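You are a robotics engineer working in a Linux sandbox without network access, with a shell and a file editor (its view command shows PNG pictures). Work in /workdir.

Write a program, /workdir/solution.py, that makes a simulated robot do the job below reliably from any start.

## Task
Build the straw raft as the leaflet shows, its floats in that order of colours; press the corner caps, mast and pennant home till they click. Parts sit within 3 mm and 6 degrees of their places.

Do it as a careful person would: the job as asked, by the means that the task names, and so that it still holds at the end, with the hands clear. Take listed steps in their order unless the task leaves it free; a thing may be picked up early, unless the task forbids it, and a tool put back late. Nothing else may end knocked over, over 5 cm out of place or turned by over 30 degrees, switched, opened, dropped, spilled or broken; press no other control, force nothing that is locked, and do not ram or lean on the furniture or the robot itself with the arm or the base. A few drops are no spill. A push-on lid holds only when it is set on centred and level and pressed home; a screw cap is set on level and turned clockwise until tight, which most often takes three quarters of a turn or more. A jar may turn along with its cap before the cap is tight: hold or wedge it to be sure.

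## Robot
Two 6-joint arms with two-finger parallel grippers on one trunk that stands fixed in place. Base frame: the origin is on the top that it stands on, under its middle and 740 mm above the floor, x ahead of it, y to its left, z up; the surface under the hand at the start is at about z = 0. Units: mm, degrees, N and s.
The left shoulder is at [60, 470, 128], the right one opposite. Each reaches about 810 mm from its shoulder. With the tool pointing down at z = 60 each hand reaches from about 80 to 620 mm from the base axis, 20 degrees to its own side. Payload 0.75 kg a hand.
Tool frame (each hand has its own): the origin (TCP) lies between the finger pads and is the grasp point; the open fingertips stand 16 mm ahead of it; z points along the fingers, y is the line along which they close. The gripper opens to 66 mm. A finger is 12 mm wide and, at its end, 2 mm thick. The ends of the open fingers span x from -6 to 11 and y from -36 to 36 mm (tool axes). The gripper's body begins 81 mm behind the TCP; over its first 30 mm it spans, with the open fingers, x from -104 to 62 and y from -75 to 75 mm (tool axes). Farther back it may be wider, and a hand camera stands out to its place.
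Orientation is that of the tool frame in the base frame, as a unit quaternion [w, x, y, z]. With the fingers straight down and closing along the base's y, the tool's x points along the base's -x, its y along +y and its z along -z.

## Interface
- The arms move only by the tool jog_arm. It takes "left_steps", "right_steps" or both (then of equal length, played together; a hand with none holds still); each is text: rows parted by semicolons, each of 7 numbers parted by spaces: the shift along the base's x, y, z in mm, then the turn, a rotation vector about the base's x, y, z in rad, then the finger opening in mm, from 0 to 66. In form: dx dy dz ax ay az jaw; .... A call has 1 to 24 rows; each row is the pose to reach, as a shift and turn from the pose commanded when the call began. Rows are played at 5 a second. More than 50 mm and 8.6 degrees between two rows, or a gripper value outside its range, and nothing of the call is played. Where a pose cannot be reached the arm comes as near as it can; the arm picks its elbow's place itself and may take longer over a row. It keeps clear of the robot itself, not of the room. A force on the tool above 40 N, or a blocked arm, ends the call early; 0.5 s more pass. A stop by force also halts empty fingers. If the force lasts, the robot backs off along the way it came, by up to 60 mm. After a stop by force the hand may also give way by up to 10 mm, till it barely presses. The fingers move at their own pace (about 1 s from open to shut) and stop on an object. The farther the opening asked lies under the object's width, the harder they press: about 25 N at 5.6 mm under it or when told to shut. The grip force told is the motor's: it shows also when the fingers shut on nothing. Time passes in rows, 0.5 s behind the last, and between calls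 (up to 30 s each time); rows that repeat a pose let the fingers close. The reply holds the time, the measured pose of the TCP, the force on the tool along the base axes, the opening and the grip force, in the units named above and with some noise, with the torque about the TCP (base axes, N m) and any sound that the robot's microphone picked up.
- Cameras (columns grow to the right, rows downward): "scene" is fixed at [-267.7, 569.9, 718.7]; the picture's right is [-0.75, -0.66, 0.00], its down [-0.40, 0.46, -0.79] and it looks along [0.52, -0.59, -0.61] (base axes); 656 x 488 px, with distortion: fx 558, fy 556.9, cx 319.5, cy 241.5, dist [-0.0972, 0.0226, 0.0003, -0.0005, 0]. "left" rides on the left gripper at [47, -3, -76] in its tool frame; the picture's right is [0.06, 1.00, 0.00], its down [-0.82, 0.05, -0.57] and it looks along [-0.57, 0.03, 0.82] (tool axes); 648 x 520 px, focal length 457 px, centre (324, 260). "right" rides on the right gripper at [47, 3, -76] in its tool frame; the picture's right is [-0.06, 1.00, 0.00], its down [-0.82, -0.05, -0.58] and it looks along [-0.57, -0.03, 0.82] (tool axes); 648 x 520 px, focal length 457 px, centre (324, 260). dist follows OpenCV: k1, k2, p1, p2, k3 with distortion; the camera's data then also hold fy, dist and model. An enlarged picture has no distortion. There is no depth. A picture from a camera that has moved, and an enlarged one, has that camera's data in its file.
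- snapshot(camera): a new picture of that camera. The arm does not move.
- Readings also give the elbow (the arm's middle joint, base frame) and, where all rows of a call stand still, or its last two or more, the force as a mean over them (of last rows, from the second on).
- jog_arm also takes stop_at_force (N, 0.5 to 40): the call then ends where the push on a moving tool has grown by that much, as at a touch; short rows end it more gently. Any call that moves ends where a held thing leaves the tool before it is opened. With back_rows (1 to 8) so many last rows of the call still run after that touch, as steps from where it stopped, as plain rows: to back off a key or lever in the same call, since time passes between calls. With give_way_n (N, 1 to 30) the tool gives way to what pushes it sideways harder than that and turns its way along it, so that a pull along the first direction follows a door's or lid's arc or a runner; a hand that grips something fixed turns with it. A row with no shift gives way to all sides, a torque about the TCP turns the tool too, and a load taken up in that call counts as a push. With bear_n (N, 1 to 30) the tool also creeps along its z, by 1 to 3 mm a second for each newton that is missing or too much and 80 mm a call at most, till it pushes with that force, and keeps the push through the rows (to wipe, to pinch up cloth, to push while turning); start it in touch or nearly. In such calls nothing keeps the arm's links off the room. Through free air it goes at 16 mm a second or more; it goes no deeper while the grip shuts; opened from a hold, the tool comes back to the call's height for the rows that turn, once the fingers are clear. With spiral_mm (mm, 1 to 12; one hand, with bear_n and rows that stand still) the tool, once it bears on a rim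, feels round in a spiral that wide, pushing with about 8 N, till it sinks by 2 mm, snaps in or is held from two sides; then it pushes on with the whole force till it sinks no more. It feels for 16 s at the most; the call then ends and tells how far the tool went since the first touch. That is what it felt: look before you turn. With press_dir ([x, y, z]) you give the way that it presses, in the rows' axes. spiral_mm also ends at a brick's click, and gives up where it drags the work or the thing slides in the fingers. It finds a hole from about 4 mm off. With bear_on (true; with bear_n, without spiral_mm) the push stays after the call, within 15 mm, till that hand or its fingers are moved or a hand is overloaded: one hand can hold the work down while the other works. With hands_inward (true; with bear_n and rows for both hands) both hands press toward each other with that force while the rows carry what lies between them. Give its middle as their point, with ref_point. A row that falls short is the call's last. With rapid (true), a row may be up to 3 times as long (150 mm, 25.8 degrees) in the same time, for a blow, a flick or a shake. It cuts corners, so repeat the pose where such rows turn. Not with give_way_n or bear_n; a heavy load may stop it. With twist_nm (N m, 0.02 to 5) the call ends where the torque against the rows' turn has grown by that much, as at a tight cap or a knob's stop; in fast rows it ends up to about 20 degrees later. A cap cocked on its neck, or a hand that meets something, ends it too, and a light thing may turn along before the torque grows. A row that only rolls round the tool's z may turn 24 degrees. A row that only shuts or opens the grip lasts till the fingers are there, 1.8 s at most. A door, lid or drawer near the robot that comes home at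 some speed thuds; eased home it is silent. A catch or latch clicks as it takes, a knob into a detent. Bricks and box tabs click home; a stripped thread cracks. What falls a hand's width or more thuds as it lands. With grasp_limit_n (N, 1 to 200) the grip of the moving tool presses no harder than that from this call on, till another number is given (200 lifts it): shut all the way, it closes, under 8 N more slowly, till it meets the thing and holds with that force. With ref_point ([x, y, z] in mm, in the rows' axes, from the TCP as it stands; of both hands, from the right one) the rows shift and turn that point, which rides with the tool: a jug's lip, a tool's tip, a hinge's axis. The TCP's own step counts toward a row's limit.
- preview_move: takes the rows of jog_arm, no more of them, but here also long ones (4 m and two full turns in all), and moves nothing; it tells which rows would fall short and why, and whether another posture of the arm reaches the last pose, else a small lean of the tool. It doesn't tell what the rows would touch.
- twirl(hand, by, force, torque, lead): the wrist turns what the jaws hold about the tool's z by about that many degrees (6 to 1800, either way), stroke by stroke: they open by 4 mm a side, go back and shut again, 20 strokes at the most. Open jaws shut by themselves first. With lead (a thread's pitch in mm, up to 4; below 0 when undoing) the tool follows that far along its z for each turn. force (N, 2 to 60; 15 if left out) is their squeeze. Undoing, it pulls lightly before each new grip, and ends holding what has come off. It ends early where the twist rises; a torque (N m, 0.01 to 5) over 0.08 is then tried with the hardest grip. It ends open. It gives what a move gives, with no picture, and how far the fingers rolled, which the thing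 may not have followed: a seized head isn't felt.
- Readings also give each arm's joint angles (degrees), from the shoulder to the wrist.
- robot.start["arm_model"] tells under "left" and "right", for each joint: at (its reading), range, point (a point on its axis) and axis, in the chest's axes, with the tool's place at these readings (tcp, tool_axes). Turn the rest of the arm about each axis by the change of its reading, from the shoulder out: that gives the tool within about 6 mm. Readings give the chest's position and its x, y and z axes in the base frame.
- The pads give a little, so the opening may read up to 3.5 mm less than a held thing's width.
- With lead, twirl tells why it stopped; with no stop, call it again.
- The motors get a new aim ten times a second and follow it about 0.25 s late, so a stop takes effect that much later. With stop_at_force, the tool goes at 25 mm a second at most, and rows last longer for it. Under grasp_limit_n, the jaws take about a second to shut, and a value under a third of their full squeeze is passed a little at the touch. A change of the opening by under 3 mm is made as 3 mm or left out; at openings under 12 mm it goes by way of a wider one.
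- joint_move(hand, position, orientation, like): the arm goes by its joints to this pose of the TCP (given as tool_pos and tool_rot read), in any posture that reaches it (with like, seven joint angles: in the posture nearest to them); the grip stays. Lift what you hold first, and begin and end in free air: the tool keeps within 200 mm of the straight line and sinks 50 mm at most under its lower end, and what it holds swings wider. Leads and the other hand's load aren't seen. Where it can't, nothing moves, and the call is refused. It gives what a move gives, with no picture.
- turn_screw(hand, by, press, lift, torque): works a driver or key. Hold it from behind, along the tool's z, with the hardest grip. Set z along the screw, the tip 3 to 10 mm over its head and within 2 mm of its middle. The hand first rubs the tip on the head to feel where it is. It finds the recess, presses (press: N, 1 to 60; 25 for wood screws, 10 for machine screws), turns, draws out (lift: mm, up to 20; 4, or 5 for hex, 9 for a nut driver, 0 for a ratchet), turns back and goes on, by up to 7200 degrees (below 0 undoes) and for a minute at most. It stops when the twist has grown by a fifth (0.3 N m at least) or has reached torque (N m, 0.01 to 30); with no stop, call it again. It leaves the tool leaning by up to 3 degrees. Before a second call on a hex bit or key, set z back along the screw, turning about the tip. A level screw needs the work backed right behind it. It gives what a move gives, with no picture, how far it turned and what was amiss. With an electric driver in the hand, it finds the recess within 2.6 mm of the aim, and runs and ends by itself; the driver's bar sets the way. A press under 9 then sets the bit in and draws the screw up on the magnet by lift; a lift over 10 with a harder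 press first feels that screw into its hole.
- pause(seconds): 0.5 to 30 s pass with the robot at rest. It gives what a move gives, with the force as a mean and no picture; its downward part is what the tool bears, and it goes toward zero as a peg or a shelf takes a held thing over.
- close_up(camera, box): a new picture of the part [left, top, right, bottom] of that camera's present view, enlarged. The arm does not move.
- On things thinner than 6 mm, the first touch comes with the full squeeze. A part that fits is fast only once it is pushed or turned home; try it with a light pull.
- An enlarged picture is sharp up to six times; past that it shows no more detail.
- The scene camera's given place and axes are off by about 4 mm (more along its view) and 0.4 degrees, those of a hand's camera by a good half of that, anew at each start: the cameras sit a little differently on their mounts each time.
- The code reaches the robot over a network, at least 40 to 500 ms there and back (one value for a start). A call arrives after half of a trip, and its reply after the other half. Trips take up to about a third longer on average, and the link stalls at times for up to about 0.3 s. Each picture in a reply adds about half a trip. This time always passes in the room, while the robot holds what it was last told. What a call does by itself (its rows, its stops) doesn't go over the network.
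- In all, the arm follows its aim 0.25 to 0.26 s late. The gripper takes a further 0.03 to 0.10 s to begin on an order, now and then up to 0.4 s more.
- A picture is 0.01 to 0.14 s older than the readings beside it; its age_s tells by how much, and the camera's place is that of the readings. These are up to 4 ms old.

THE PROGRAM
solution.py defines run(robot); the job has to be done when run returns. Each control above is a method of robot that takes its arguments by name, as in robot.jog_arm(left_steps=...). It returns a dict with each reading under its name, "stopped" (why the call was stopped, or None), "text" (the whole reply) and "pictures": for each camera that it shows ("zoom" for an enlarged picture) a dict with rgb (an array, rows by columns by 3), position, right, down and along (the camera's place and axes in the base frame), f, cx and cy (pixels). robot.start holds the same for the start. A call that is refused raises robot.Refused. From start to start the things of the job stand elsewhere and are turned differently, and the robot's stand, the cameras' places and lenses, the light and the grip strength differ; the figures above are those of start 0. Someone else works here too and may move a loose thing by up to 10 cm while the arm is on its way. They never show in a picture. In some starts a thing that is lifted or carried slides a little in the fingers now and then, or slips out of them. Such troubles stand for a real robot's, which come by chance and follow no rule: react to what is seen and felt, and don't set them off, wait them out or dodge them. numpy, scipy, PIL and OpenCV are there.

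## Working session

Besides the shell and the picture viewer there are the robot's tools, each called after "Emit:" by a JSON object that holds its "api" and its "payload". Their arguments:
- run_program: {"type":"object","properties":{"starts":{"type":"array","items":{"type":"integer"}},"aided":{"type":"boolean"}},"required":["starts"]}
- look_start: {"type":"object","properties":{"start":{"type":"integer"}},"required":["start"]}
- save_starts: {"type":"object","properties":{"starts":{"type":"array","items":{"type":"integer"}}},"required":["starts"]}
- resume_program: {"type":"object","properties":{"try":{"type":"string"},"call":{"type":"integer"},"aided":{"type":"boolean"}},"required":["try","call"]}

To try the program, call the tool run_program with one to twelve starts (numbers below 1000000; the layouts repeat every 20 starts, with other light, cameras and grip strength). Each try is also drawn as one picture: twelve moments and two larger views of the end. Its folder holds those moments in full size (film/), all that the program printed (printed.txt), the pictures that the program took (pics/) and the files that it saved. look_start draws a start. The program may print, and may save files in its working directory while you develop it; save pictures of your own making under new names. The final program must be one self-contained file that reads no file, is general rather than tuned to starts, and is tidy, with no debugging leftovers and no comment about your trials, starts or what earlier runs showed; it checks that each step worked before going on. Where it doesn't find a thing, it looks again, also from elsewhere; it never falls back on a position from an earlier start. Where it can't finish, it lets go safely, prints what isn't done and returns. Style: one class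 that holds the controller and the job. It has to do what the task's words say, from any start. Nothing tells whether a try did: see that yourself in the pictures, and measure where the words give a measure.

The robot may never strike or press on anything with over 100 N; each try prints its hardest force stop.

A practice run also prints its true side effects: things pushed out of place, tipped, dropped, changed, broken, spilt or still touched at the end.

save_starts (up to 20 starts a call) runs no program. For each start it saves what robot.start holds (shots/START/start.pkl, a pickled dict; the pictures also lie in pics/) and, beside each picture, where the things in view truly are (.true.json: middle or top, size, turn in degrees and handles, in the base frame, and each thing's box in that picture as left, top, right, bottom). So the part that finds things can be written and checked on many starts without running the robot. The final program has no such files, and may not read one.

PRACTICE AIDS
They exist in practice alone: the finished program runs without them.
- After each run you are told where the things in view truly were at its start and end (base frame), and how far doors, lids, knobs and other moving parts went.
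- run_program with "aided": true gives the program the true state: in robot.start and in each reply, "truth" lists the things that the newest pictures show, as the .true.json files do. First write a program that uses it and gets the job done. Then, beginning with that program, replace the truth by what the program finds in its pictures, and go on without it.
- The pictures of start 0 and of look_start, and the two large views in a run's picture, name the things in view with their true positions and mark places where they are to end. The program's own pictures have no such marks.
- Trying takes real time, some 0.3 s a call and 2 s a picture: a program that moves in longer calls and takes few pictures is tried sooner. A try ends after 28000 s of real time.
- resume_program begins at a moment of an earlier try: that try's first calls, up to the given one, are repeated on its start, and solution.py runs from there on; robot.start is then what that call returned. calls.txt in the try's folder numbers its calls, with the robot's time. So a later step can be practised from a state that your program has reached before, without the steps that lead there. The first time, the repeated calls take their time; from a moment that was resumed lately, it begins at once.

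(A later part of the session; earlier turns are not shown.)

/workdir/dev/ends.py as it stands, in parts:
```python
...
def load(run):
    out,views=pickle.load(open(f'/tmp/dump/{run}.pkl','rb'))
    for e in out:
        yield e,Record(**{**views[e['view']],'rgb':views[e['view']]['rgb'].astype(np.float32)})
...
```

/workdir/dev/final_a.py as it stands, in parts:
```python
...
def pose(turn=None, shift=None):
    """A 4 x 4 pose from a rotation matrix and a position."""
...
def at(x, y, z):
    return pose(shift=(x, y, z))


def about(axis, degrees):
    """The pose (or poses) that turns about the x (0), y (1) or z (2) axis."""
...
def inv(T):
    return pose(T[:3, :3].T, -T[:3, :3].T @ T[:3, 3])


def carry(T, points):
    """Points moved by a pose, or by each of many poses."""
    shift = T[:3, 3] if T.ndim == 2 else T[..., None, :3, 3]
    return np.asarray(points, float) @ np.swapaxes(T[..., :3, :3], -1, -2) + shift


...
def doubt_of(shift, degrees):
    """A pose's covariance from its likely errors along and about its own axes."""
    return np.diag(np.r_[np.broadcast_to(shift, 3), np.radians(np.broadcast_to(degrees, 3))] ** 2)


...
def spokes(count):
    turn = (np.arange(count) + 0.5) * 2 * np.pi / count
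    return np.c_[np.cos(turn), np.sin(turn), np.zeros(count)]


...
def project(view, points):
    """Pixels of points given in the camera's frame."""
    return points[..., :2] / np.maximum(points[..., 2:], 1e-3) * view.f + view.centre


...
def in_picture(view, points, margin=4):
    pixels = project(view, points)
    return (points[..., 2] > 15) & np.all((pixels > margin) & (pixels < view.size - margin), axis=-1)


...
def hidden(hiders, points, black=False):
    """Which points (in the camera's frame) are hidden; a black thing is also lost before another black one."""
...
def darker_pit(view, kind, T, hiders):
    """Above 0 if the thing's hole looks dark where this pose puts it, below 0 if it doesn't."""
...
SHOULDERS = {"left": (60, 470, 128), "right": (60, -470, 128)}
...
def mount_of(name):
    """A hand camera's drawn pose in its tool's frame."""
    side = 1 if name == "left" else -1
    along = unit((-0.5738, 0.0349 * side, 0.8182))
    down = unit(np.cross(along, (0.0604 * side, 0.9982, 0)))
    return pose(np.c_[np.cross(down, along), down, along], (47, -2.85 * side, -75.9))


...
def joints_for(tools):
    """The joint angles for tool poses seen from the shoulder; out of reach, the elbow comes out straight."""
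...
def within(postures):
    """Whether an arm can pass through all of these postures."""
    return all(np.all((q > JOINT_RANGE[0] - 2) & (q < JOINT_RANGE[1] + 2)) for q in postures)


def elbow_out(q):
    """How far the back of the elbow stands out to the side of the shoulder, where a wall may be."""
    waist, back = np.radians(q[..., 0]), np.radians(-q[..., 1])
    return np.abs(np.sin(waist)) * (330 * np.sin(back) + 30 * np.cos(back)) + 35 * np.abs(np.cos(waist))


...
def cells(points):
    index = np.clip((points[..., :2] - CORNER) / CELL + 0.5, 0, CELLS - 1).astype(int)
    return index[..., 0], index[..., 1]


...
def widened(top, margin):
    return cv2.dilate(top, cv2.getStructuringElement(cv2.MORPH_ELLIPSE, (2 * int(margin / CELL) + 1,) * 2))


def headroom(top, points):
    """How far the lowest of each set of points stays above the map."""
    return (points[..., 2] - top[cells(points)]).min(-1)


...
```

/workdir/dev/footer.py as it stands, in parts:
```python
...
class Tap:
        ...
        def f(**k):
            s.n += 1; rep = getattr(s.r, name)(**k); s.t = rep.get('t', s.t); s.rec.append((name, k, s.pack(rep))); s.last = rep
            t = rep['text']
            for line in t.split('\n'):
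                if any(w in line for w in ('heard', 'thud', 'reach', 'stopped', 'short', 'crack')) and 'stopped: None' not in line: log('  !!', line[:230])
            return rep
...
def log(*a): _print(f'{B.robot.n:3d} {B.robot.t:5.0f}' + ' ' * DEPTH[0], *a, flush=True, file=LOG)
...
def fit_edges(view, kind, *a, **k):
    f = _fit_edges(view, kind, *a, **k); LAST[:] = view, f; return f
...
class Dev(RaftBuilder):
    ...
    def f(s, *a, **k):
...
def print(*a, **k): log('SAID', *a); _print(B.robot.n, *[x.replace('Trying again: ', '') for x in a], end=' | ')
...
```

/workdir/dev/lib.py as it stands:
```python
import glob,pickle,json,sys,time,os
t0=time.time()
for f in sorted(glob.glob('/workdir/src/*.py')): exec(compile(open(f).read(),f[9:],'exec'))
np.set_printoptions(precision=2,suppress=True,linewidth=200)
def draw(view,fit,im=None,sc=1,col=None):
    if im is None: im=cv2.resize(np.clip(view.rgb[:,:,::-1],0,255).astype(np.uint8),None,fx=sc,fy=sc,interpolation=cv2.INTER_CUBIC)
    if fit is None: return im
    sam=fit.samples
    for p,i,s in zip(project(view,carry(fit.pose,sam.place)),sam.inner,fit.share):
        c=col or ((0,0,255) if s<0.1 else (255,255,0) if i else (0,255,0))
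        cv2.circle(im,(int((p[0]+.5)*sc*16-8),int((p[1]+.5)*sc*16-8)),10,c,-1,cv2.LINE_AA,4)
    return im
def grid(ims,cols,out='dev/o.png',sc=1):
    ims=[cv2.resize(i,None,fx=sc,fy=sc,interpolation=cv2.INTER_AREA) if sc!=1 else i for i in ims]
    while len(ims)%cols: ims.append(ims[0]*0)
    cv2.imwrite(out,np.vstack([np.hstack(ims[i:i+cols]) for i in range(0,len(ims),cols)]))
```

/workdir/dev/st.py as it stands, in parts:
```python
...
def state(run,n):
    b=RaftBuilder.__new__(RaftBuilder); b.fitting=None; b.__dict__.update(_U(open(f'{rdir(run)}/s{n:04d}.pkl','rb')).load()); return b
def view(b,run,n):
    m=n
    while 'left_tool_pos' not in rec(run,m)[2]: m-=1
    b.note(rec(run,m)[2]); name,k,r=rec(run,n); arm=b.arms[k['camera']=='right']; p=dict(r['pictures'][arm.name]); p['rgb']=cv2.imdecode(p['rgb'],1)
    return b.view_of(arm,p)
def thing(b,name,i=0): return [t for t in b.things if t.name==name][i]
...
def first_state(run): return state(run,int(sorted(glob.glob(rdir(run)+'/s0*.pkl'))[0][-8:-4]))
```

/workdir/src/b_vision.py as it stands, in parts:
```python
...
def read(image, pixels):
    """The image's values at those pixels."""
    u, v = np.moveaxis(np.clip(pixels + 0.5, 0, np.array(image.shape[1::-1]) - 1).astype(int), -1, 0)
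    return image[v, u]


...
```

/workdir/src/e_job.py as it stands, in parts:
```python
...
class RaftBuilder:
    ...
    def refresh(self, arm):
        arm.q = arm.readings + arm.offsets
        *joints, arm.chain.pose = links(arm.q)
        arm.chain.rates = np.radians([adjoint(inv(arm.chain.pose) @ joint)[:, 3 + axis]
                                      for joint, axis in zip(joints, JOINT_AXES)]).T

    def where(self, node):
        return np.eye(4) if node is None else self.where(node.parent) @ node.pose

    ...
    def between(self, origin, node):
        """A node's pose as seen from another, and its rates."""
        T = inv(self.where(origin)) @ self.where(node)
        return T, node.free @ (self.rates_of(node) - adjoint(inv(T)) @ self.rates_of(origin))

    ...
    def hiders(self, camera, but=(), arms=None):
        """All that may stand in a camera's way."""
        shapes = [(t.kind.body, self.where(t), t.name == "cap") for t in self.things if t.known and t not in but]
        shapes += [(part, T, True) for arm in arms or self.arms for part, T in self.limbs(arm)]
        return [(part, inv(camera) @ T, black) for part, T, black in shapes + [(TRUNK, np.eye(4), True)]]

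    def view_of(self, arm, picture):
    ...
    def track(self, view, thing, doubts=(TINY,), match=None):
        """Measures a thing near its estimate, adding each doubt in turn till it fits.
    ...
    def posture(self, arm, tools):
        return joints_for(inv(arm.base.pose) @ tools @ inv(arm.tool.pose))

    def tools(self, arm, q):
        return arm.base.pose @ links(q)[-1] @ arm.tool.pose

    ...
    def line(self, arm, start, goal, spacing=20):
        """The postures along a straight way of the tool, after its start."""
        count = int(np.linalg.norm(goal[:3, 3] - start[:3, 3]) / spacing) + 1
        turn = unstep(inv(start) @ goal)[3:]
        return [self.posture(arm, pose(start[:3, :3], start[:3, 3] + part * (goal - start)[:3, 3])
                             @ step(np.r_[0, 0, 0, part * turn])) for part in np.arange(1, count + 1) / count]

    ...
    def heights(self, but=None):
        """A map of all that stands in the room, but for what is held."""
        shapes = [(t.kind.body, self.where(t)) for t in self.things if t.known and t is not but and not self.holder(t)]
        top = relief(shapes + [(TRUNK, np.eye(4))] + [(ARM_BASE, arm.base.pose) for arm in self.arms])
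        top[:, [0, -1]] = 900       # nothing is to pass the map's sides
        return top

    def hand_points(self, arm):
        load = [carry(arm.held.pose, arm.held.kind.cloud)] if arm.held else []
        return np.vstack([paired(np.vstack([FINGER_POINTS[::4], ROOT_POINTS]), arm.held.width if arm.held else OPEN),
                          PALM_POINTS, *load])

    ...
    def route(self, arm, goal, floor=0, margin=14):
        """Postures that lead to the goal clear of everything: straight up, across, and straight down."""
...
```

```bash
cd /workdir && sed -n 1,200p src/b_vision.py
```

```text
# ---------------------------------------------------------------- pictures
# A colour is a stretch in the plane of log(red / green) and log(blue / green), measured from the board's wood,
# which takes out the camera's cast. Hiders are (shape, pose in the camera's frame, whether it is black).

COLOURS = {
    "white": ((-0.16, 0.16), (-0.06, 0.17)), "wood": ((-0.02, 0.03), (0.09, -0.14)),
    "brown": ((0.21, -0.13), (0.42, -0.42)), "orange": ((0.42, -0.55), (0.85, -1.20)),
    "yellow": ((0.03, -0.65), (0.08, -1.60)), "red": ((0.75, 0.03), (1.50, 0.10)),
    "green": ((-0.38, -0.12), (-0.90, -0.65)), "blue": ((-0.40, 0.60), (-0.85, 0.95)),
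    "purple": ((0.22, 0.62), (0.48, 1.05)), "pink": ((0.22, 0.32), (0.55, 0.38)),
}
WIDE = Record(f=457.0, centre=np.array([323.5, 259.5]), size=np.array([648, 520]))


def tint(rgb):
    light = np.log(rgb + 6)
    return light[..., 0] - light[..., 1], light[..., 2] - light[..., 1]


def likeness(view, rgb, colour, faded=0.0):
    """How surely each pixel has that colour, or that colour faded by so much, from 0 to 1."""
    light = rgb.max(-1) / view.wood.max()
    a, b = (own - wood for own, wood in zip(tint(rgb), tint(view.wood)))
    if colour == "black":
        return np.clip((0.68 - light) / 0.25, 0, 1) * np.clip((0.42 - np.hypot(a + 0.1, b - 0.25)) / 0.15, 0, 1)
    apart = {}
    for name, ((a0, b0), (a1, b1)) in COLOURS.items():
        t = np.clip(((a - a0) * (a1 - a0) + (b - b0) * (b1 - b0)) / ((a1 - a0) ** 2 + (b1 - b0) ** 2), 0, 1)
        apart[name] = np.hypot(a - a0 - t * (a1 - a0), b - b0 - t * (b1 - b0))
    own = apart.pop(colour) - faded * max(np.hypot(*COLOURS[colour][0]) - 0.25, 0)
    sure = np.clip(0.5 + (np.min(list(apart.values()), axis=0) - own) / 0.1, 0, 1)
    return sure * np.clip((light - (0.3 if colour == "white" else 0.08)) / 0.15, 0, 1)


def wood_of(rgb):
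    """The colour of the board in a picture that shows much of it: the warmer of its pale surfaces."""
    a, b = tint(rgb)
    pale = (np.abs(a - b - 0.4) < 0.3) & (np.abs(a + b + 0.08) < 0.2) & (rgb.max(-1) > 70)
    if pale.mean() < 0.02:
        return np.median(rgb, axis=(0, 1))
    return np.median(rgb[pale & (a - b >= np.median((a - b)[pale]))], axis=0)


def board_in(view):
    """The pixels of the board and of what lies on it, without the boards that are drawn on the leaflet."""
    wood = (likeness(view, view.rgb, "wood") > 0.5).astype(np.uint8)
    _, labels, stats, _ = cv2.connectedComponentsWithStats(cv2.morphologyEx(wood, cv2.MORPH_OPEN, np.ones((5, 5))))
    large = (stats[labels, 4] > 0.25 * stats[1:, 4].max(initial=0)) & (labels > 0)
    wood &= cv2.dilate(large.astype(np.uint8), np.ones((71, 71)))
    return cv2.morphologyEx(wood, cv2.MORPH_CLOSE, np.ones((51, 51)))


def project(view, points):
    """Pixels of points given in the camera's frame."""
    return points[..., :2] / np.maximum(points[..., 2:], 1e-3) * view.f + view.centre


def sight_lines(view, pixels):
    return np.c_[(pixels - view.centre) / view.f, np.ones(len(pixels))]


def in_picture(view, points, margin=4):
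    pixels = project(view, points)
    return (points[..., 2] > 15) & np.all((pixels > margin) & (pixels < view.size - margin), axis=-1)


def read(image, pixels):
    """The image's values at those pixels."""
    u, v = np.moveaxis(np.clip(pixels + 0.5, 0, np.array(image.shape[1::-1]) - 1).astype(int), -1, 0)
    return image[v, u]


def hidden(hiders, points, black=False):
    """Which points (in the camera's frame) are hidden; a black thing is also lost before another black one."""
    lost = np.zeros(len(points), bool)
    for part, T, is_black in hiders:
        back = inv(T)
        lost[~lost] = blocked(part, back[:3, 3], carry(back, points[~lost]), 9.0 if black and is_black else 0.99)
    return lost


def silhouette(view, hiders):
    """The pixels that these shapes cover, with a margin."""
    mask = np.zeros(view.rgb.shape[:2], np.uint8)
    for part, T, _ in hiders:
        for s in part.solids:
            corners = carry(T, s.corners)
            if corners[:, 2].max() > 15:
                corners[:, 2] = np.maximum(corners[:, 2], 5)
                cv2.fillConvexPoly(mask, cv2.convexHull(np.rint(project(view, corners)).astype(np.int32)), 1)
    return cv2.dilate(mask, np.ones((7, 7))) > 0


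def edge_samples(view, kind, T, hiders):
    """The edge points that the view should show of a thing whose pose in the camera's frame is T."""
    eye, columns = inv(T)[:3, 3], []
    for number, (part, colour) in enumerate(kind.parts):
        place, tangent, out, off, crease = contours(part, eye)
        keep = in_picture(view, carry(T, place))
        keep &= np.linalg.norm(np.cross(tangent, unit(place - eye)), axis=1) > 0.25
        keep[keep] = ~blocked(kind.body, eye, (place + 0.4 * off)[keep])
        place, tangent, out, crease = (column[keep] for column in (place, tangent, out, crease))
        across = unit(np.cross(tangent, place - eye))
        across *= np.where((across * out).sum(1) < 0, -1, 1)[:, None]
        seen = carry(T, place)
        beside = across * (2.5 * seen[:, 2:] / view.f)
        sides = carry(T, np.vstack([place + 1.5 * beside, place - 1.5 * beside]))
        keep = ~hidden(hiders, sides, colour == "black").reshape(2, -1).any(0)
        inner = crease | blocked(part, eye, place + beside, 9.0)
        normal = unit((across @ T[:3, :3].T)[:, :2])
        columns.append([c[keep] for c in (place, project(view, seen), normal, inner, np.full(len(place), number))])
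    place, pixel, normal, inner, owner = (np.concatenate(column) for column in zip(*columns))
    return Record(place=place, pixel=pixel, normal=normal, inner=inner, owner=owner)


def edge_scores(view, kind, samples, reach):
    """Along each sample's normal: the contrast, and how well each spot passes for that edge."""
    offsets = np.arange(-reach - 4, reach + 5)
    tangent = samples.normal[:, ::-1] * (1, -1)
    profile = 0
    for side in (-1.2, 0, 1.2):
        spots = (samples.pixel + side * tangent)[:, None] + offsets[:, None] * samples.normal[:, None]
        profile = profile + cv2.remap(view.rgb, spots.astype(np.float32), None, cv2.INTER_LINEAR,
                                      borderMode=cv2.BORDER_REPLICATE) / 3
    contrast = np.linalg.norm(profile[:, 4:-2] - profile[:, 2:-4], axis=2)
    level = np.linalg.norm(profile, axis=2) + 1
    suits = np.zeros(contrast.shape)
    for number, (_, colour) in enumerate(kind.parts):
        mine = samples.owner == number
        like, nearly = likeness(view, profile[mine], colour), likeness(view, profile[mine], colour, 0.8)
        inside, outside = np.maximum(nearly[:, :-6], nearly[:, 1:-5]), np.minimum(like[:, 6:], like[:, 5:-1])
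        brighter = np.log(level[mine, :-6] / level[mine, 6:]) * {"white": 1, "black": -0.4}.get(colour, 0)
        suits[mine] = np.where(samples.inner[mine, None], 0.6 * np.maximum(inside, outside),
                               inside * (1 - 0.85 * outside * np.clip(1 - brighter / 0.2, 0, 1)))
    strength = contrast / (4 + 0.07 * level[:, 3:-3])
    return contrast, suits * strength ** 2 / (1 + strength ** 2)


def edge_peaks(contrast, score, reach):
    """The best three edges along each normal: offsets in pixels, and scores."""
    before, here, after = contrast[:, :-2], contrast[:, 1:-1], contrast[:, 2:]
    peak = (here > before) & (here >= after)
    offset = np.arange(-reach, reach + 1) + 0.5 * (after - before) / np.maximum(2 * here - before - after, 1e-6)
    score = score[:, 1:-1] * peak
    best = np.argsort(-score, axis=1)[:, :3]
    score = np.take_along_axis(score, best, 1)
    return np.where(score > 0, np.take_along_axis(offset, best, 1), 0), score


def edge_rates(view, samples, T):
    """How far each sample has gone along its normal at pose T, and its rates for a step of T."""
    seen = carry(T, samples.place)
    gone = ((project(view, seen) - samples.pixel) * samples.normal).sum(1)
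    pull = np.c_[samples.normal, -(samples.normal * seen[:, :2]).sum(1) / seen[:, 2]] * (view.f / seen[:, 2:])
    pull = pull @ T[:3, :3]
    return gone, np.c_[pull, np.cross(samples.place, pull)]


def edge_weights(view, samples, share):
    """The samples' weight matrix as a diagonal less one rank: an outline may look a little swollen as a whole."""
    weight = share / ((0.45 + 0.15 * view.zoom) ** 2 * max(1.0, share.sum() / 40))
    outline = weight * ~samples.inner
    return weight, outline / np.sqrt(outline.sum() + 1 / (0.3 + 0.1 * view.zoom) ** 2)


def best_step(score, rates, strayed, root, reach, dice):
    """A random search, then a sweep along each axis, for the step that lays the most samples on edges."""
    some = slice(None, None, len(rates) // 500 + 1)
    score, rates, origin = score[some].astype(np.float32), rates[some] @ root, np.linalg.solve(root, strayed)

    def ranked(tries):
        columns = np.clip(np.rint(tries @ rates.T).astype(int) + reach + 1, 0, score.shape[1] - 1)
        worth = soft[np.arange(len(rates)), columns].mean(1) - 0.002 * ((tries + origin) ** 2).sum(1)
        return tries[np.argsort(-worth)]

    best, spread = np.zeros(6), np.eye(6) * min(1.2, reach / 2 / np.linalg.norm(rates, axis=1).max())
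    for blur in reach / np.array([7, 10, 14, 20, 30]):
        soft = cv2.GaussianBlur(cv2.dilate(score, np.ones((1, 2 * int(blur) + 1))), (0, 1), max(blur, 0.7))
        soft[:, [0, -1]] = 0
        elite = ranked(best + np.vstack([np.zeros(6), dice.normal(size=(500, 6))]) @ spread.T)[:20]
        best = elite[0]
        spread = np.linalg.cholesky((elite - best).T @ (elite - best) / 20 + 0.02 * spread @ spread.T)
    for axis in unit(np.linalg.inv(root).T):
        best = ranked(best + np.outer(np.linspace(-3, 3, 81), axis))[0]
    return root @ best


def fit_edges(view, kind, expected, doubt, hiders, start=None):
    """Fits a thing's pose (in the camera's frame; doubt is its covariance) to the edges in the picture. Gives the
    pose, what the picture tells of it (an information matrix) and how well the edges match; None if too few show."""
    doubt = kind.free @ doubt @ kind.free + 1e-9 * np.eye(6)
    firmness, root, dice = np.linalg.inv(doubt), np.linalg.cholesky(doubt), np.random.default_rng(0)
    T, reach = (expected, None) if start is None else (start, 5)
    for _ in range(7):
        samples = edge_samples(view, kind, T, hiders)
        if len(samples.place) < kind.enough:
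            return None
        rates = edge_rates(view, samples, T)[1]
        if reach is None:
            reach = int(np.clip(2.5 * np.linalg.norm(rates @ root, axis=1).max(), 4, 60))
```

```bash
cd /workdir && sed -n 200,282p src/b_vision.py; cat > /tmp/a.py <<'E'
exec(open('/workdir/dev/st.py').read())
np.set_printoptions(precision=1, suppress=True, linewidth=200)
b=state('029_start119',710)
r=b.arms[1]; l=b.arms[0]
print('right q',r.q,'elbow_out',elbow_out(r.q),'tool',b.where(r.tool)[:3,3],'left q',l.q)
side=-1
top=np.maximum(widened(b.heights(),14),0); hand=b.hand_points(r)
tool=b.tools(r,r.q)
pts=carry(tool,hand); h=pts[:,2]-top[cells(pts)]; print('headroom',h.min(),pts[h.argmin()])
for rise in (15,30,50,80,120,170,230):
    q=b.line(r,tool,at(0,0,rise)@tool,30)[-1]; print(rise,q,within([q]),elbow_out(q),headroom(top,carry(b.tools(r,q),hand)))
for count in (3,5,8,12):
    q=r.q-(0,2*count,0,0,-count,0); print('sw',q,within([q]),elbow_out(q),headroom(top,carry(b.tools(r,q),hand)))
for place in ((230, 400 * side, 250), (300, 330 * side, 260)):
    g=b.posture(r, at(*place) @ about(2, -60 * side) @ about(1, 150)); print(g, b.route(r,g) is not None, b.route(r,g,170) is not None)
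E
python3 /tmp/a.py
```

```text
            reach = int(np.clip(2.5 * np.linalg.norm(rates @ root, axis=1).max(), 4, 60))
        contrast, score = edge_scores(view, kind, samples, reach)
        if reach > 5:
            T = T @ step(best_step(score, rates, unstep(inv(expected) @ T), root, reach, dice))
            reach = reach // 2 if reach > 20 else 5
            continue
        offset, score = edge_peaks(contrast, score, reach)
        for width in np.array([2.5, 1.8, 1.2, 0.9, 0.9]) * view.zoom ** 0.3:
            gone, rates = edge_rates(view, samples, T)
            miss = offset - gone[:, None]
            share = score / (1 + (miss / width) ** 2) ** 2
            best = share.argmax(1)[:, None]
            miss, share = np.take_along_axis(miss, best, 1)[:, 0], np.take_along_axis(share, best, 1)[:, 0]
            weight, swell = edge_weights(view, samples, share)
            weighted = rates.T * weight - np.outer(rates.T @ swell, swell)
            info = weighted @ rates
            T = T @ step(np.linalg.solve(info + firmness, weighted @ miss - firmness @ unstep(inv(expected) @ T)))
        if np.percentile(np.abs(gone), 90) < 1.0:
            break
    met = (np.abs(miss) < 1.7 * width) & (share > 0.1)
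    # The sides of a long thing fit however far it is slid along them, so its ends have to match on their own.
    ends = np.linalg.norm(rates[:, :3] * kind.long, axis=1) > 0.3 * np.linalg.norm(rates[:, :3], axis=1)
    match = min(matched(met, samples.inner), matched(met[ends], samples.inner[ends]) + 0.3)
    return Record(pose=T, info=info, match=match, worth=share.mean(), samples=samples, share=share)


def matched(met, inner):
    """The share of the outline's samples that met an edge; where it is short, of all; 1 if they are too few."""
    return met[~inner].mean() if (~inner).sum() >= 10 else met.mean() if len(met) >= 10 else 1.0


def darker_pit(view, kind, T, hiders):
    """Above 0 if the thing's hole looks dark where this pose puts it, below 0 if it doesn't."""
    if kind.pit is None or angle(-(T @ kind.pit)[:3, 3], (T @ kind.pit)[:3, 2]) > 72:
        return 0.0
    rings = [carry(T @ kind.pit, spokes(16) * radius) for radius in (3.0, 6.8)]
    if hidden(hiders, rings[1]).mean() > 0.2:
        return 0.0
    hole, face = (read(view.rgb, project(view, ring)).sum(1) for ring in rings)
    return float(np.clip(0.72 - np.percentile(hole, 30) / np.median(face), -0.2, 0.2))


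def explained(view, blob, points):
    """The share of a blob of pixels that each set of points covers."""
    gaps = np.linalg.norm(project(view, points)[..., None, :] - blob[::len(blob) // 60 + 1], axis=-1).min(-2)
    return np.mean(1 / (1 + (gaps / (1.5 + np.sqrt(len(blob) / 40))) ** 4), axis=-1)


def guess_pose(view, kind, rest, camera, like, blob, ground, dice):
    """The pose, resting on the map of the ground, that lays the thing best on a blob of pixels; and how well."""
    probes = carry(rest, kind.probes)
    poses, size = about(2, dice.uniform(0, 360, 2000)), np.ptp(probes[:, :2], axis=0).max()
    pinned = carry(poses, probes[dice.integers(len(probes), size=(len(poses), 1))])[:, 0]
    rays = sight_lines(view, blob[dice.integers(len(blob), size=len(poses))]) @ camera[:3, :3].T
    level = np.full(len(poses), BOARD_TOP)
    for _ in range(2):
        along = (level + pinned[:, 2] - camera[2, 3]) / np.minimum(rays[:, 2], -0.05)
        poses[:, :2, 3] = (camera[:3, 3] + rays * along[:, None] - pinned)[:, :2]
        level = ground[cells(carry(poses, probes))].max(1)
    for spread in (5.0, 2.5, 1.2, 0):
        poses[:, 2, 3] = ground[cells(carry(poses, probes))].max(1)
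        seen = carry(inv(camera) @ poses, probes)
        cover = np.where(in_picture(view, seen), read(like, project(view, seen)), 0.3).mean(1)
        best = np.argsort(-cover)[:80]
        best = best[np.argsort(-cover[best] - explained(view, blob, seen[best]))[:20]]
        if not spread:
            return poses[best[0]] @ rest, cover[best[0]]
        nudges = about(2, dice.normal(0, spread * 115 / size, (30, 20)))
        nudges[..., :2, 3] = dice.normal(0, spread, (30, 20, 2))
        nudges[0] = np.eye(4)
        poses = (poses[best] @ nudges).reshape(-1, 4, 4)


def resting_doubt(kind, T, ground):
    """The doubt of a guessed pose: on uneven ground a thing may lie lower, and lean."""
    probes = carry(T, kind.probes)
    uneven = np.ptp(ground[cells(probes[:, None] + 3 * spokes(4))])
    axes = T[:3, np.argsort(-np.abs(T[2, :3]))[1]]
    level = pose(shift=carry(T, kind.centre)) @ about(2, heading(axes))
    length, breadth = np.ptp(carry(inv(level), probes)[:, :2], axis=0)
    leans = np.minimum(1.5 + 35 * uneven / np.array([breadth, length]), 12)
    turn = np.clip(250 / max(length, breadth), 2, 15)
    return doubt_at(doubt_of((3.5, 3.5, 0.8 + 0.5 * uneven), (*leans, turn)), inv(level) @ T)
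right q [ 99.4 -25.9 147.6 -26.6  60.7 107. ] elbow_out 174.5763014131458 tool [ 142.  -277.6   81.1] left q [  7.4 -45.7 124.8 -27.9  87.2  65.2]
headroom 56.925122405592965 [ 143.9 -309.9   62.5]
15 [ 99.5 -27.9 145.6 -25.7  64.2 105.1] True 184.10620220504117 71.92512240559242
30 [ 99.5 -29.6 143.6 -24.9  67.7 103.4] True 192.0396157129781 86.9251224055922
50 [ 99.6 -31.4 140.6 -24.2  72.  101.4] True 200.4300511821197 106.92512240559213
80 [ 99.7 -33.3 135.8 -23.5  78.2  98.7] True 209.0516929601008 136.92512240559202
120 [ 99.9 -34.5 128.9 -23.   85.8  95.5] True 214.61839805523036 176.92512240559174
170 [100.1 -34.4 119.2 -23.   94.6  92. ] True 214.14981706293793 226.92512240559154
230 [100.3 -32.3 106.3 -23.8 104.7  87.8] True 204.60047899269262 286.9251224055913
sw [ 99.4 -31.9 147.6 -26.6  63.7 107. ] True 202.90864310063785 74.04720710772847
sw [ 99.4 -35.9 147.6 -26.6  65.7 107. ] True 220.61495810602756 84.74958311542942
sw [ 99.4 -41.9 147.6 -26.6  68.7 107. ] True 245.18599492483574 26.59595367231711
sw [ 99.4 -49.9 147.6 -26.6  72.7 107. ] True 273.82402254895413 35.41724465344976
[-13.1 -54.1 130.1  28.7  93.3 -68.7] True False
[ 18.7 -38.3 121.5  19.8  73.6 -43.1] True False
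```

```bash
cd /workdir && ls runs/028_start119/pics/*.png | tail -28 | sed 's/.*\///' | tr '\n' ' '; tail -5 runs/028_start119/calls.txt | cut -c1-200; cat runs/028_start119/pics/783_right.json | head -c 700
```

```text
625_left.png 628_right.png 629_left.png 640_right.png 658_right.png 659_left.png 661_right.png 675_right.png 680_left.png 681_right.png 690_left.png 712_left.png 713_right.png 715_right.png 718_right.png 720_right.png 734_right.png 751_left.png 754_left.png 757_left.png 759_right.png 764_left.png 770_left.png 774_left.png 778_left.png 781_left.png 783_right.png 787_left.png 733 811.5 s jog_arm
734 811.6 s snapshot
735 817.1 s jog_arm
736 819.1 s jog_arm
737 822.8 s jog_arm
{"position": [109.9, -314.2, 140.4], "right": [-0.9537, 0.2838, -0.1002], "down": [0.1247, 0.6755, 0.7267], "along": [0.2739, 0.6805, -0.6796], "f": 456.7, "cx": 324.0, "cy": 260.0, "age_s": 0.034}
```

```bash
cd /workdir && python3 - <<'E'
import cv2,numpy as np
ims=[]
for n in ['715_right','718_right','720_right','734_right','759_right','783_right']:
    im=cv2.imread(f'runs/028_start119/pics/{n}.png')[::-1,::-1].copy(); cv2.putText(im,n,(5,22),0,.7,(255,255,255),2); ims.append(cv2.resize(im,None,fx=.66,fy=.66,interpolation=cv2.INTER_AREA))
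cv2.imwrite('dev/o.png',np.vstack([np.hstack(ims[:3]),np.hstack(ims[3:])]))
E
```

```text
(no output)
```

View /workdir/dev/o.png

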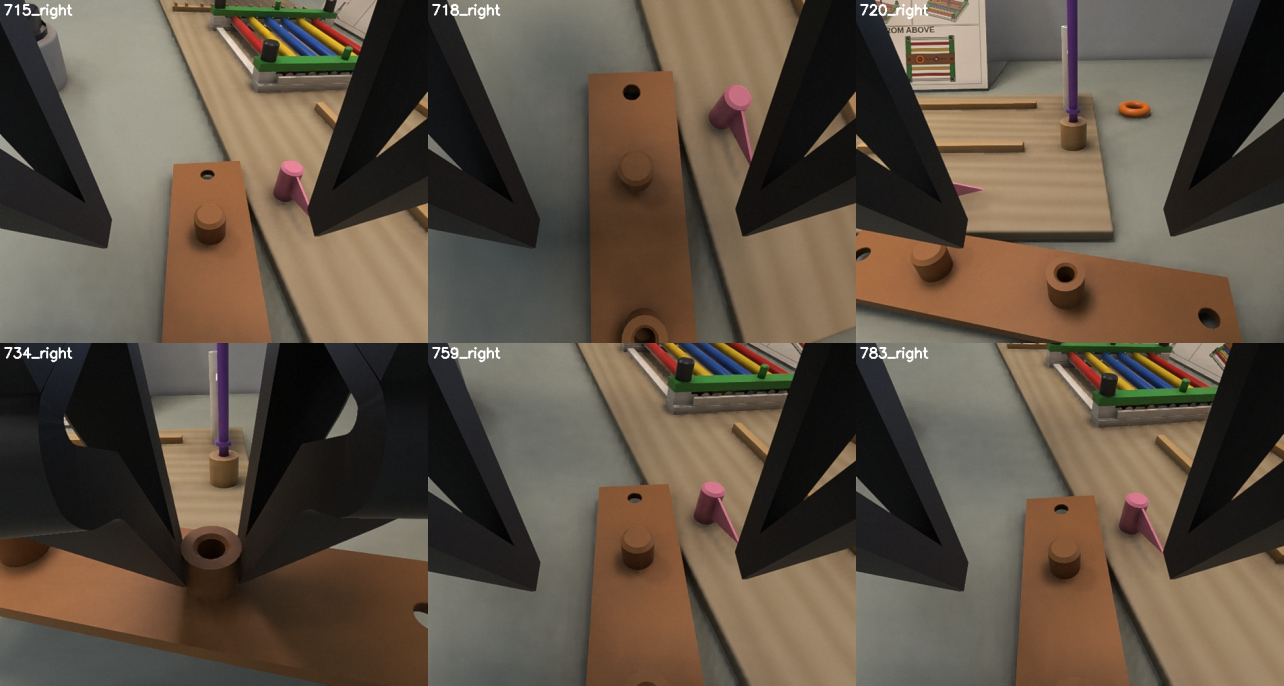

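```bash
cd /workdir && cat > /tmp/b.py <<'E'
exec(open('/workdir/dev/st.py').read())
import re,json,sys
from multiprocessing import Pool
np.set_printoptions(precision=2, suppress=True, linewidth=200)
def pit2(view, kind, T, hiders):
    rings = [carry(T @ kind.pit, spokes(16) * radius) for radius in (3.0, 6.8)]
    if hidden(hiders, rings[1]).mean() > 0.2 or not in_picture(view,rings[0]).all(): return '   --    '
    hole, face = (read(view.rgb, project(view, ring)).sum(1) for ring in rings)
    return f'{np.percentile(hole, 30) / np.median(face):.2f}/{np.percentile(hole, 30) / np.percentile(face,20):.2f}'
def measure(b,v,tag):
    t=thing(b,'deck'); ok=b.track(v,t,(doubt_of(0.8, 0.8), doubt_of(4, 6)))
    T,h=b.between(v.arm.camera,t)[0],b.hiders(b.where(v.arm.camera),[t])
    fs=[fit_edges(v,t.kind,T@u,doubt_of(.3,.5),h) for u in (np.eye(4),t.kind.flip)]
    return f'{tag} {ok} '+' | '.join(f'{f.worth:.2f} {darker_pit(v,t.kind,f.pose,h):+.2f} {pit2(v,t.kind,f.pose,h)}' if f else 'none' for f in fs)
def one(d):
    run=d.split('/')[-2]; out=[]
    L=open(d).read().split('\n'); last=None
    for line in L:
        if 'ADVANCE deck' in line: last=int(line.split()[0])
        if 'ends deck' in line and last is not None:
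            n=int(line.split()[0])
            if n-last<8:
                try:
                    b=state(run,last)
                    if thing(b,'deck').known: out.append(measure(b,view(b,run,n),f'{run} {n}'))
                except Exception as e: out.append(f'{run} {n} {type(e).__name__}')
            last=None
    return out
ds=[d for d in sorted(glob.glob('/workdir/runs/02*/log.txt')) if os.path.exists(d.replace('log.txt','rec.pkl'))]
with Pool(4) as p:
    for o in p.map(one,ds):
        for l in o: print(l)
for n in (715,718,720,759,783):
    b=state('029_start119',676); arm=b.arms[1]; j=json.load(open(f'/workdir/runs/028_start119/pics/{n}_right.json'))
    C=pose(np.c_[j['right'],j['down'],j['along']],j['position'])@inv(mount_of('right')); U,_,V=np.linalg.svd(C[:3,:3]); C[:3,:3]=U@V
    arm.readings=joints_for(inv(at(*SHOULDERS['right']))@C); b.refresh(arm); arm.width=66
    v=b.view_of(arm,dict(rgb=cv2.imread(f'/workdir/runs/028_start119/pics/{n}_right.png')[:,:,::-1],f=j['f'],cx=j['cx'],cy=j['cy']))
    print(measure(b,v,f'028 {n}'))
E
nproc; sed -i 's/^import re,json,sys/import re,json,sys,os/' /tmp/b.py; OMP_NUM_THREADS=1 timeout 500 python3 /tmp/b.py
```

```text
2
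020_start29 682 True 0.46 +0.20 0.26/0.27 | 0.37 -0.20    --    
020_start50 632 True 0.41 +0.20 0.08/0.08 | 0.49 -0.06 0.78/0.88
022_start42 758 True 0.35 +0.20 0.09/0.10 | 0.30 -0.20 1.01/1.17
022_start52 662 True 0.32 +0.20 0.17/0.18 | 0.28 -0.20 0.96/1.88
022_start53 608 True 0.40 +0.20 0.18/0.18 | 0.35 -0.20    --    
022_start59 643 True 0.38 +0.20 0.05/0.05 | 0.43 +0.17 0.55/0.89
023_start41 617 False 0.28 -0.20 1.07/1.40 | 0.26 +0.20 0.44/0.84
023_start41 619 True 0.29 +0.20 0.09/0.09 | 0.22 -0.20 1.00/1.02
023_start43 688 True 0.48 +0.20 0.31/0.32 | 0.38 -0.20    --    
023_start45 658 True 0.42 +0.20 0.27/0.29 | 0.36 -0.20 1.02/1.72
023_start46 589 True 0.35 +0.20 0.05/0.05 | 0.28 -0.20 1.02/1.17
023_start48 779 True 0.42 +0.20 0.22/0.24 | 0.32 -0.20    --    
023_start51 634 False 0.22 -0.20 1.05/1.33 | 0.28 -0.20 0.95/1.26
023_start51 689 True 0.50 -0.20 1.02/1.15 | 0.30 -0.20 0.99/1.06
023_start54 619 True 0.46 +0.20    --     | 0.45 +0.10 0.62/0.89
023_start57 616 True 0.48 +0.20 0.23/0.23 | 0.33 -0.20 0.97/1.12
024_start41 607 True 0.49 +0.20 0.07/0.08 | 0.32 -0.20 0.97/1.01
024_start51 683 True 0.36 +0.20 0.08/0.08 | 0.30 +0.08 0.64/1.17
024_start55 712 True 0.41 +0.20 0.25/0.25 | 0.33 -0.20    --    
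024_start55 748 True 0.43 +0.20 0.40/0.42 | 0.40 -0.20 0.98/1.01
024_start56 661 True 0.39 +0.20 0.06/0.06 | 0.32 -0.20 0.99/1.09
024_start58 827 True 0.40 +0.20 0.12/0.12 | 0.36 -0.20 0.94/1.13
025_start47 626 True 0.43 +0.20 0.31/0.32 | 0.35 -0.20    --    
025_start60 651 True 0.42 +0.20 0.25/0.26 | 0.37 -0.20    --    
025_start62 667 True 0.37 +0.20 0.09/0.09 | 0.43 -0.20 0.95/1.26
025_start65 638 True 0.37 +0.20 0.27/0.29 | 0.32 -0.20 1.01/1.97
025_start70 706 True 0.42 +0.20 0.19/0.20 | 0.46 +0.07 0.65/0.91
025_start72 645 True 0.31 +0.20 0.13/0.13 | 0.26 -0.20 1.01/1.37
025_start73 768 True 0.44 +0.20 0.34/0.35 | 0.30 -0.20    --    
025_start79 632 True 0.36 +0.20 0.09/0.09 | 0.42 +0.20 0.52/0.79
025_start79 634 True 0.43 -0.20 1.01/1.16 | 0.40 +0.20    --    
025_start79 636 True 0.36 +0.20 0.08/0.08 | 0.43 +0.15 0.57/0.88
026_start44 621 True 0.51 +0.20 0.18/0.19 | 0.40 -0.20    --    
026_start69 718 True 0.40 +0.20 0.11/0.11 | 0.34 -0.20 1.00/1.01
026_start80 643 True 0.48 +0.20 0.22/0.23 | 0.38 -0.20    --    
026_start81 639 True 0.46 +0.20 0.08/0.09 | 0.31 -0.20 0.97/1.01
026_start82 704 True 0.37 +0.20 0.11/0.12 | 0.32 -0.20 0.96/1.19
026_start83 643 True 0.47 +0.20 0.22/0.23 | 0.38 -0.20    --    
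026_start86 625 True 0.43 +0.20 0.05/0.05 | 0.35 -0.20 1.01/1.16
026_start88 688 True 0.39 +0.20 0.21/0.22 | 0.28 -0.20    --    
026_start90 652 True 0.44 +0.20 0.10/0.10 | 0.48 -0.12 0.84/0.99
026_start91 596 True 0.35 +0.20 0.09/0.09 | 0.28 +0.14 0.58/1.15
027_start207 680 True 0.41 +0.20 0.30/0.30 | 0.33 -0.20    --    
027_start212 681 True 0.44 -0.20    --     | 0.39 -0.19 0.91/1.43
027_start214 663 True 0.40 +0.20 0.27/0.28 | 0.45 +0.03 0.69/0.92
027_start215 618 True 0.48 +0.20 0.22/0.23 | 0.38 -0.20    --    
027_start217 635 True 0.40 +0.20 0.25/0.25 | 0.29 -0.20 0.95/1.42
027_start218 872 True 0.36 +0.20 0.11/0.12 | 0.33 -0.20 0.98/1.12
029_start105 655 True 0.42 +0.20 0.27/0.28 | 0.34 -0.20 0.95/1.67
029_start119 678 True 0.33 +0.20 0.09/0.09 | 0.26 -0.20 0.94/1.39
028 715 True 0.51 -0.20    --     | 0.43 +0.13 0.59/1.66
028 718 True 0.42 +0.20    --     | 0.43 -0.20 1.02/1.15
028 720 True 0.32 +0.20 0.09/0.10 | 0.26 -0.20 1.00/1.85
028 759 True 0.46 +0.08    --     | 0.41 +0.13 0.59/1.49
028 783 True 0.48 -0.20    --     | 0.41 +0.17 0.55/1.34
```

```bash
cd /workdir && python3 - <<'E'
s=open('/tmp/b.py').read()
s=s[:s.index('def one(d):')]+'''
def one(d):
    run=d.split('/')[-2]; out=[]
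    L=open(d).read().split('\\n')
    for line in L:
        if 'ADVANCE' in line: break
        if 'ends deck' in line:
            n=int(line.split()[0])
            while rec(run,n)[0]!='snapshot': n-=1
            try:
                b=first_state(run); v=view(b,run,n); dist=np.linalg.norm(b.between(v.arm.camera,thing(b,'deck'))[0][:3,3])
                out.append(measure(b,v,f'{run[4:]} {n} {dist:.0f}'))
            except Exception as e: out.append(f'{run} {n} {type(e).__name__}')
    return out
ds=[d for d in sorted(glob.glob('/workdir/runs/02[569]*/log.txt')) if os.path.exists(d.replace('log.txt','rec.pkl'))]
with Pool(2) as p:
    for o in p.map(one,ds):
        for l in o: print(l)
'''
open('/tmp/c.py','w').write(s)
E
OMP_NUM_THREADS=1 timeout 550 python3 /tmp/c.py
```

```text
025_start44 8 IndexError
start47 12 553 True 0.53 +0.20 0.34/0.35 | 0.42 -0.18 0.90/1.04
start47 25 785 True 0.53 +0.10 0.62/0.64 | 0.49 +0.00    --    
start60 6 508 True 0.51 +0.20 0.49/0.50 | 0.42 -0.20 1.00/1.13
start60 18 797 True 0.52 +0.00    --     | 0.40 -0.20 0.95/0.99
start60 22 522 True 0.37 +0.20 0.41/0.42 | 0.29 -0.20 1.00/1.01
start62 7 559 True 0.52 +0.20 0.39/0.39 | 0.42 -0.20 0.99/1.09
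start62 24 386 True 0.49 +0.20 0.09/0.10 | 0.41 -0.20 0.99/1.00
start65 36 385 True 0.40 +0.20 0.16/0.16 | 0.30 -0.20 0.92/1.95
start65 38 350 True 0.45 +0.20 0.24/0.26 | 0.36 -0.20 0.97/1.05
start69 8 508 True 0.54 +0.20 0.35/0.35 | 0.44 -0.20 1.00/1.09
start69 26 410 True 0.42 +0.00    --     | 0.32 +0.00    --    
start70 23 346 True 0.42 +0.20 0.14/0.14 | 0.34 -0.20 0.97/1.10
start70 28 394 True 0.45 +0.20 0.12/0.12 | 0.36 -0.20 0.99/1.02
start72 8 512 True 0.54 +0.20 0.31/0.31 | 0.42 -0.20 1.07/1.10
start72 16 443 True 0.73 -0.20    --     | 0.73 +0.00    --    
start72 27 370 True 0.45 +0.20 0.08/0.08 | 0.37 -0.17 0.89/2.03
start72 30 432 True 0.38 +0.20 0.08/0.08 | 0.32 +0.20 0.48/1.04
start73 7 552 True 0.57 +0.20 0.27/0.27 | 0.45 -0.19 0.91/1.03
start73 24 395 True 0.39 +0.20 0.20/0.20 | 0.33 -0.20 1.00/1.01
start73 39 377 True 0.42 +0.20 0.18/0.18 | 0.35 -0.20 1.00/1.01
start73 41 428 True 0.32 +0.00    --     | 0.26 -0.20 1.00/1.01
start79 7 636 True 0.39 +0.12 0.60/0.64 | 0.33 -0.20 0.99/1.03
start79 31 349 True 0.42 +0.20 0.11/0.12 | 0.37 -0.20 0.93/1.23
start79 44 352 True 0.38 +0.20 0.15/0.15 | 0.33 -0.17 0.89/1.23
start79 46 342 True 0.47 +0.20 0.16/0.17 | 0.41 -0.20 0.98/1.06
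start44 8 598 True 0.52 +0.07 0.65/0.69 | 0.41 -0.20 0.95/1.07
start44 22 454 True 0.39 +0.00    --     | 0.31 -0.20 1.00/1.00
start69 8 508 True 0.54 +0.20 0.33/0.33 | 0.44 -0.20 1.01/1.17
start69 23 797 True 0.55 +0.20    --     | 0.43 -0.20 0.99/1.00
start80 6 589 True 0.50 +0.01 0.71/0.83 | 0.38 -0.20 0.97/1.09
start80 13 390 True 0.52 -0.20    --     | 0.52 -0.20    --    
start81 43 345 True 0.33 +0.20 0.20/0.21 | 0.25 -0.20 0.98/1.01
start81 45 404 True 0.40 +0.20 0.23/0.23 | 0.34 -0.20 1.00/1.01
start82 7 509 True 0.50 +0.20 0.51/0.52 | 0.41 -0.20 1.02/1.18
start82 22 479 True 0.43 +0.20 0.28/0.28 | 0.37 -0.20 1.00/1.02
start83 7 514 True 0.52 +0.20 0.39/0.39 | 0.43 -0.20 1.04/1.12
start83 15 408 True 0.52 -0.20    --     | 0.52 -0.20    --    
start86 6 552 True 0.53 +0.20 0.25/0.25 | 0.41 -0.18 0.90/1.04
start86 13 421 True 0.69 -0.20    --     | 0.47 -0.20    --    
start88 33 363 True 0.36 +0.20 0.14/0.14 | 0.31 -0.20 1.00/1.05
start88 35 406 True 0.51 +0.20 0.09/0.09 | 0.44 -0.20 1.00/1.01
start88 66 406 True 0.43 +0.20 0.21/0.22 | 0.36 -0.20 0.99/1.04
start88 68 351 True 0.49 +0.20 0.12/0.12 | 0.41 -0.20 1.00/1.04
start90 23 342 True 0.44 +0.20 0.11/0.11 | 0.35 -0.20 0.98/1.06
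start90 29 343 True 0.46 +0.20 0.06/0.06 | 0.39 -0.20 0.99/1.02
start91 7 690 True 0.55 +0.14 0.58/0.63 | 0.41 -0.20 1.00/1.08
start91 27 412 True 0.54 +0.20 0.07/0.07 | 0.46 -0.20 0.99/1.00
start91 29 386 True 0.46 -0.20    --     | 0.49 -0.20    --    
start91 31 405 True 0.37 +0.20 0.08/0.09 | 0.30 -0.20 0.99/1.08
start91 33 400 True 0.36 +0.20 0.11/0.11 | 0.28 -0.20 1.01/1.02
start105 34 381 True 0.43 +0.20 0.17/0.18 | 0.38 -0.19 0.91/1.62
start105 36 345 True 0.34 +0.20 0.11/0.11 | 0.29 -0.20 1.00/1.08
start119 7 631 True 0.46 +0.19 0.53/0.54 | 0.40 -0.20 1.00/1.03
start119 24 394 True 0.30 +0.20 0.09/0.09 | 0.30 -0.20 0.94/1.21
```

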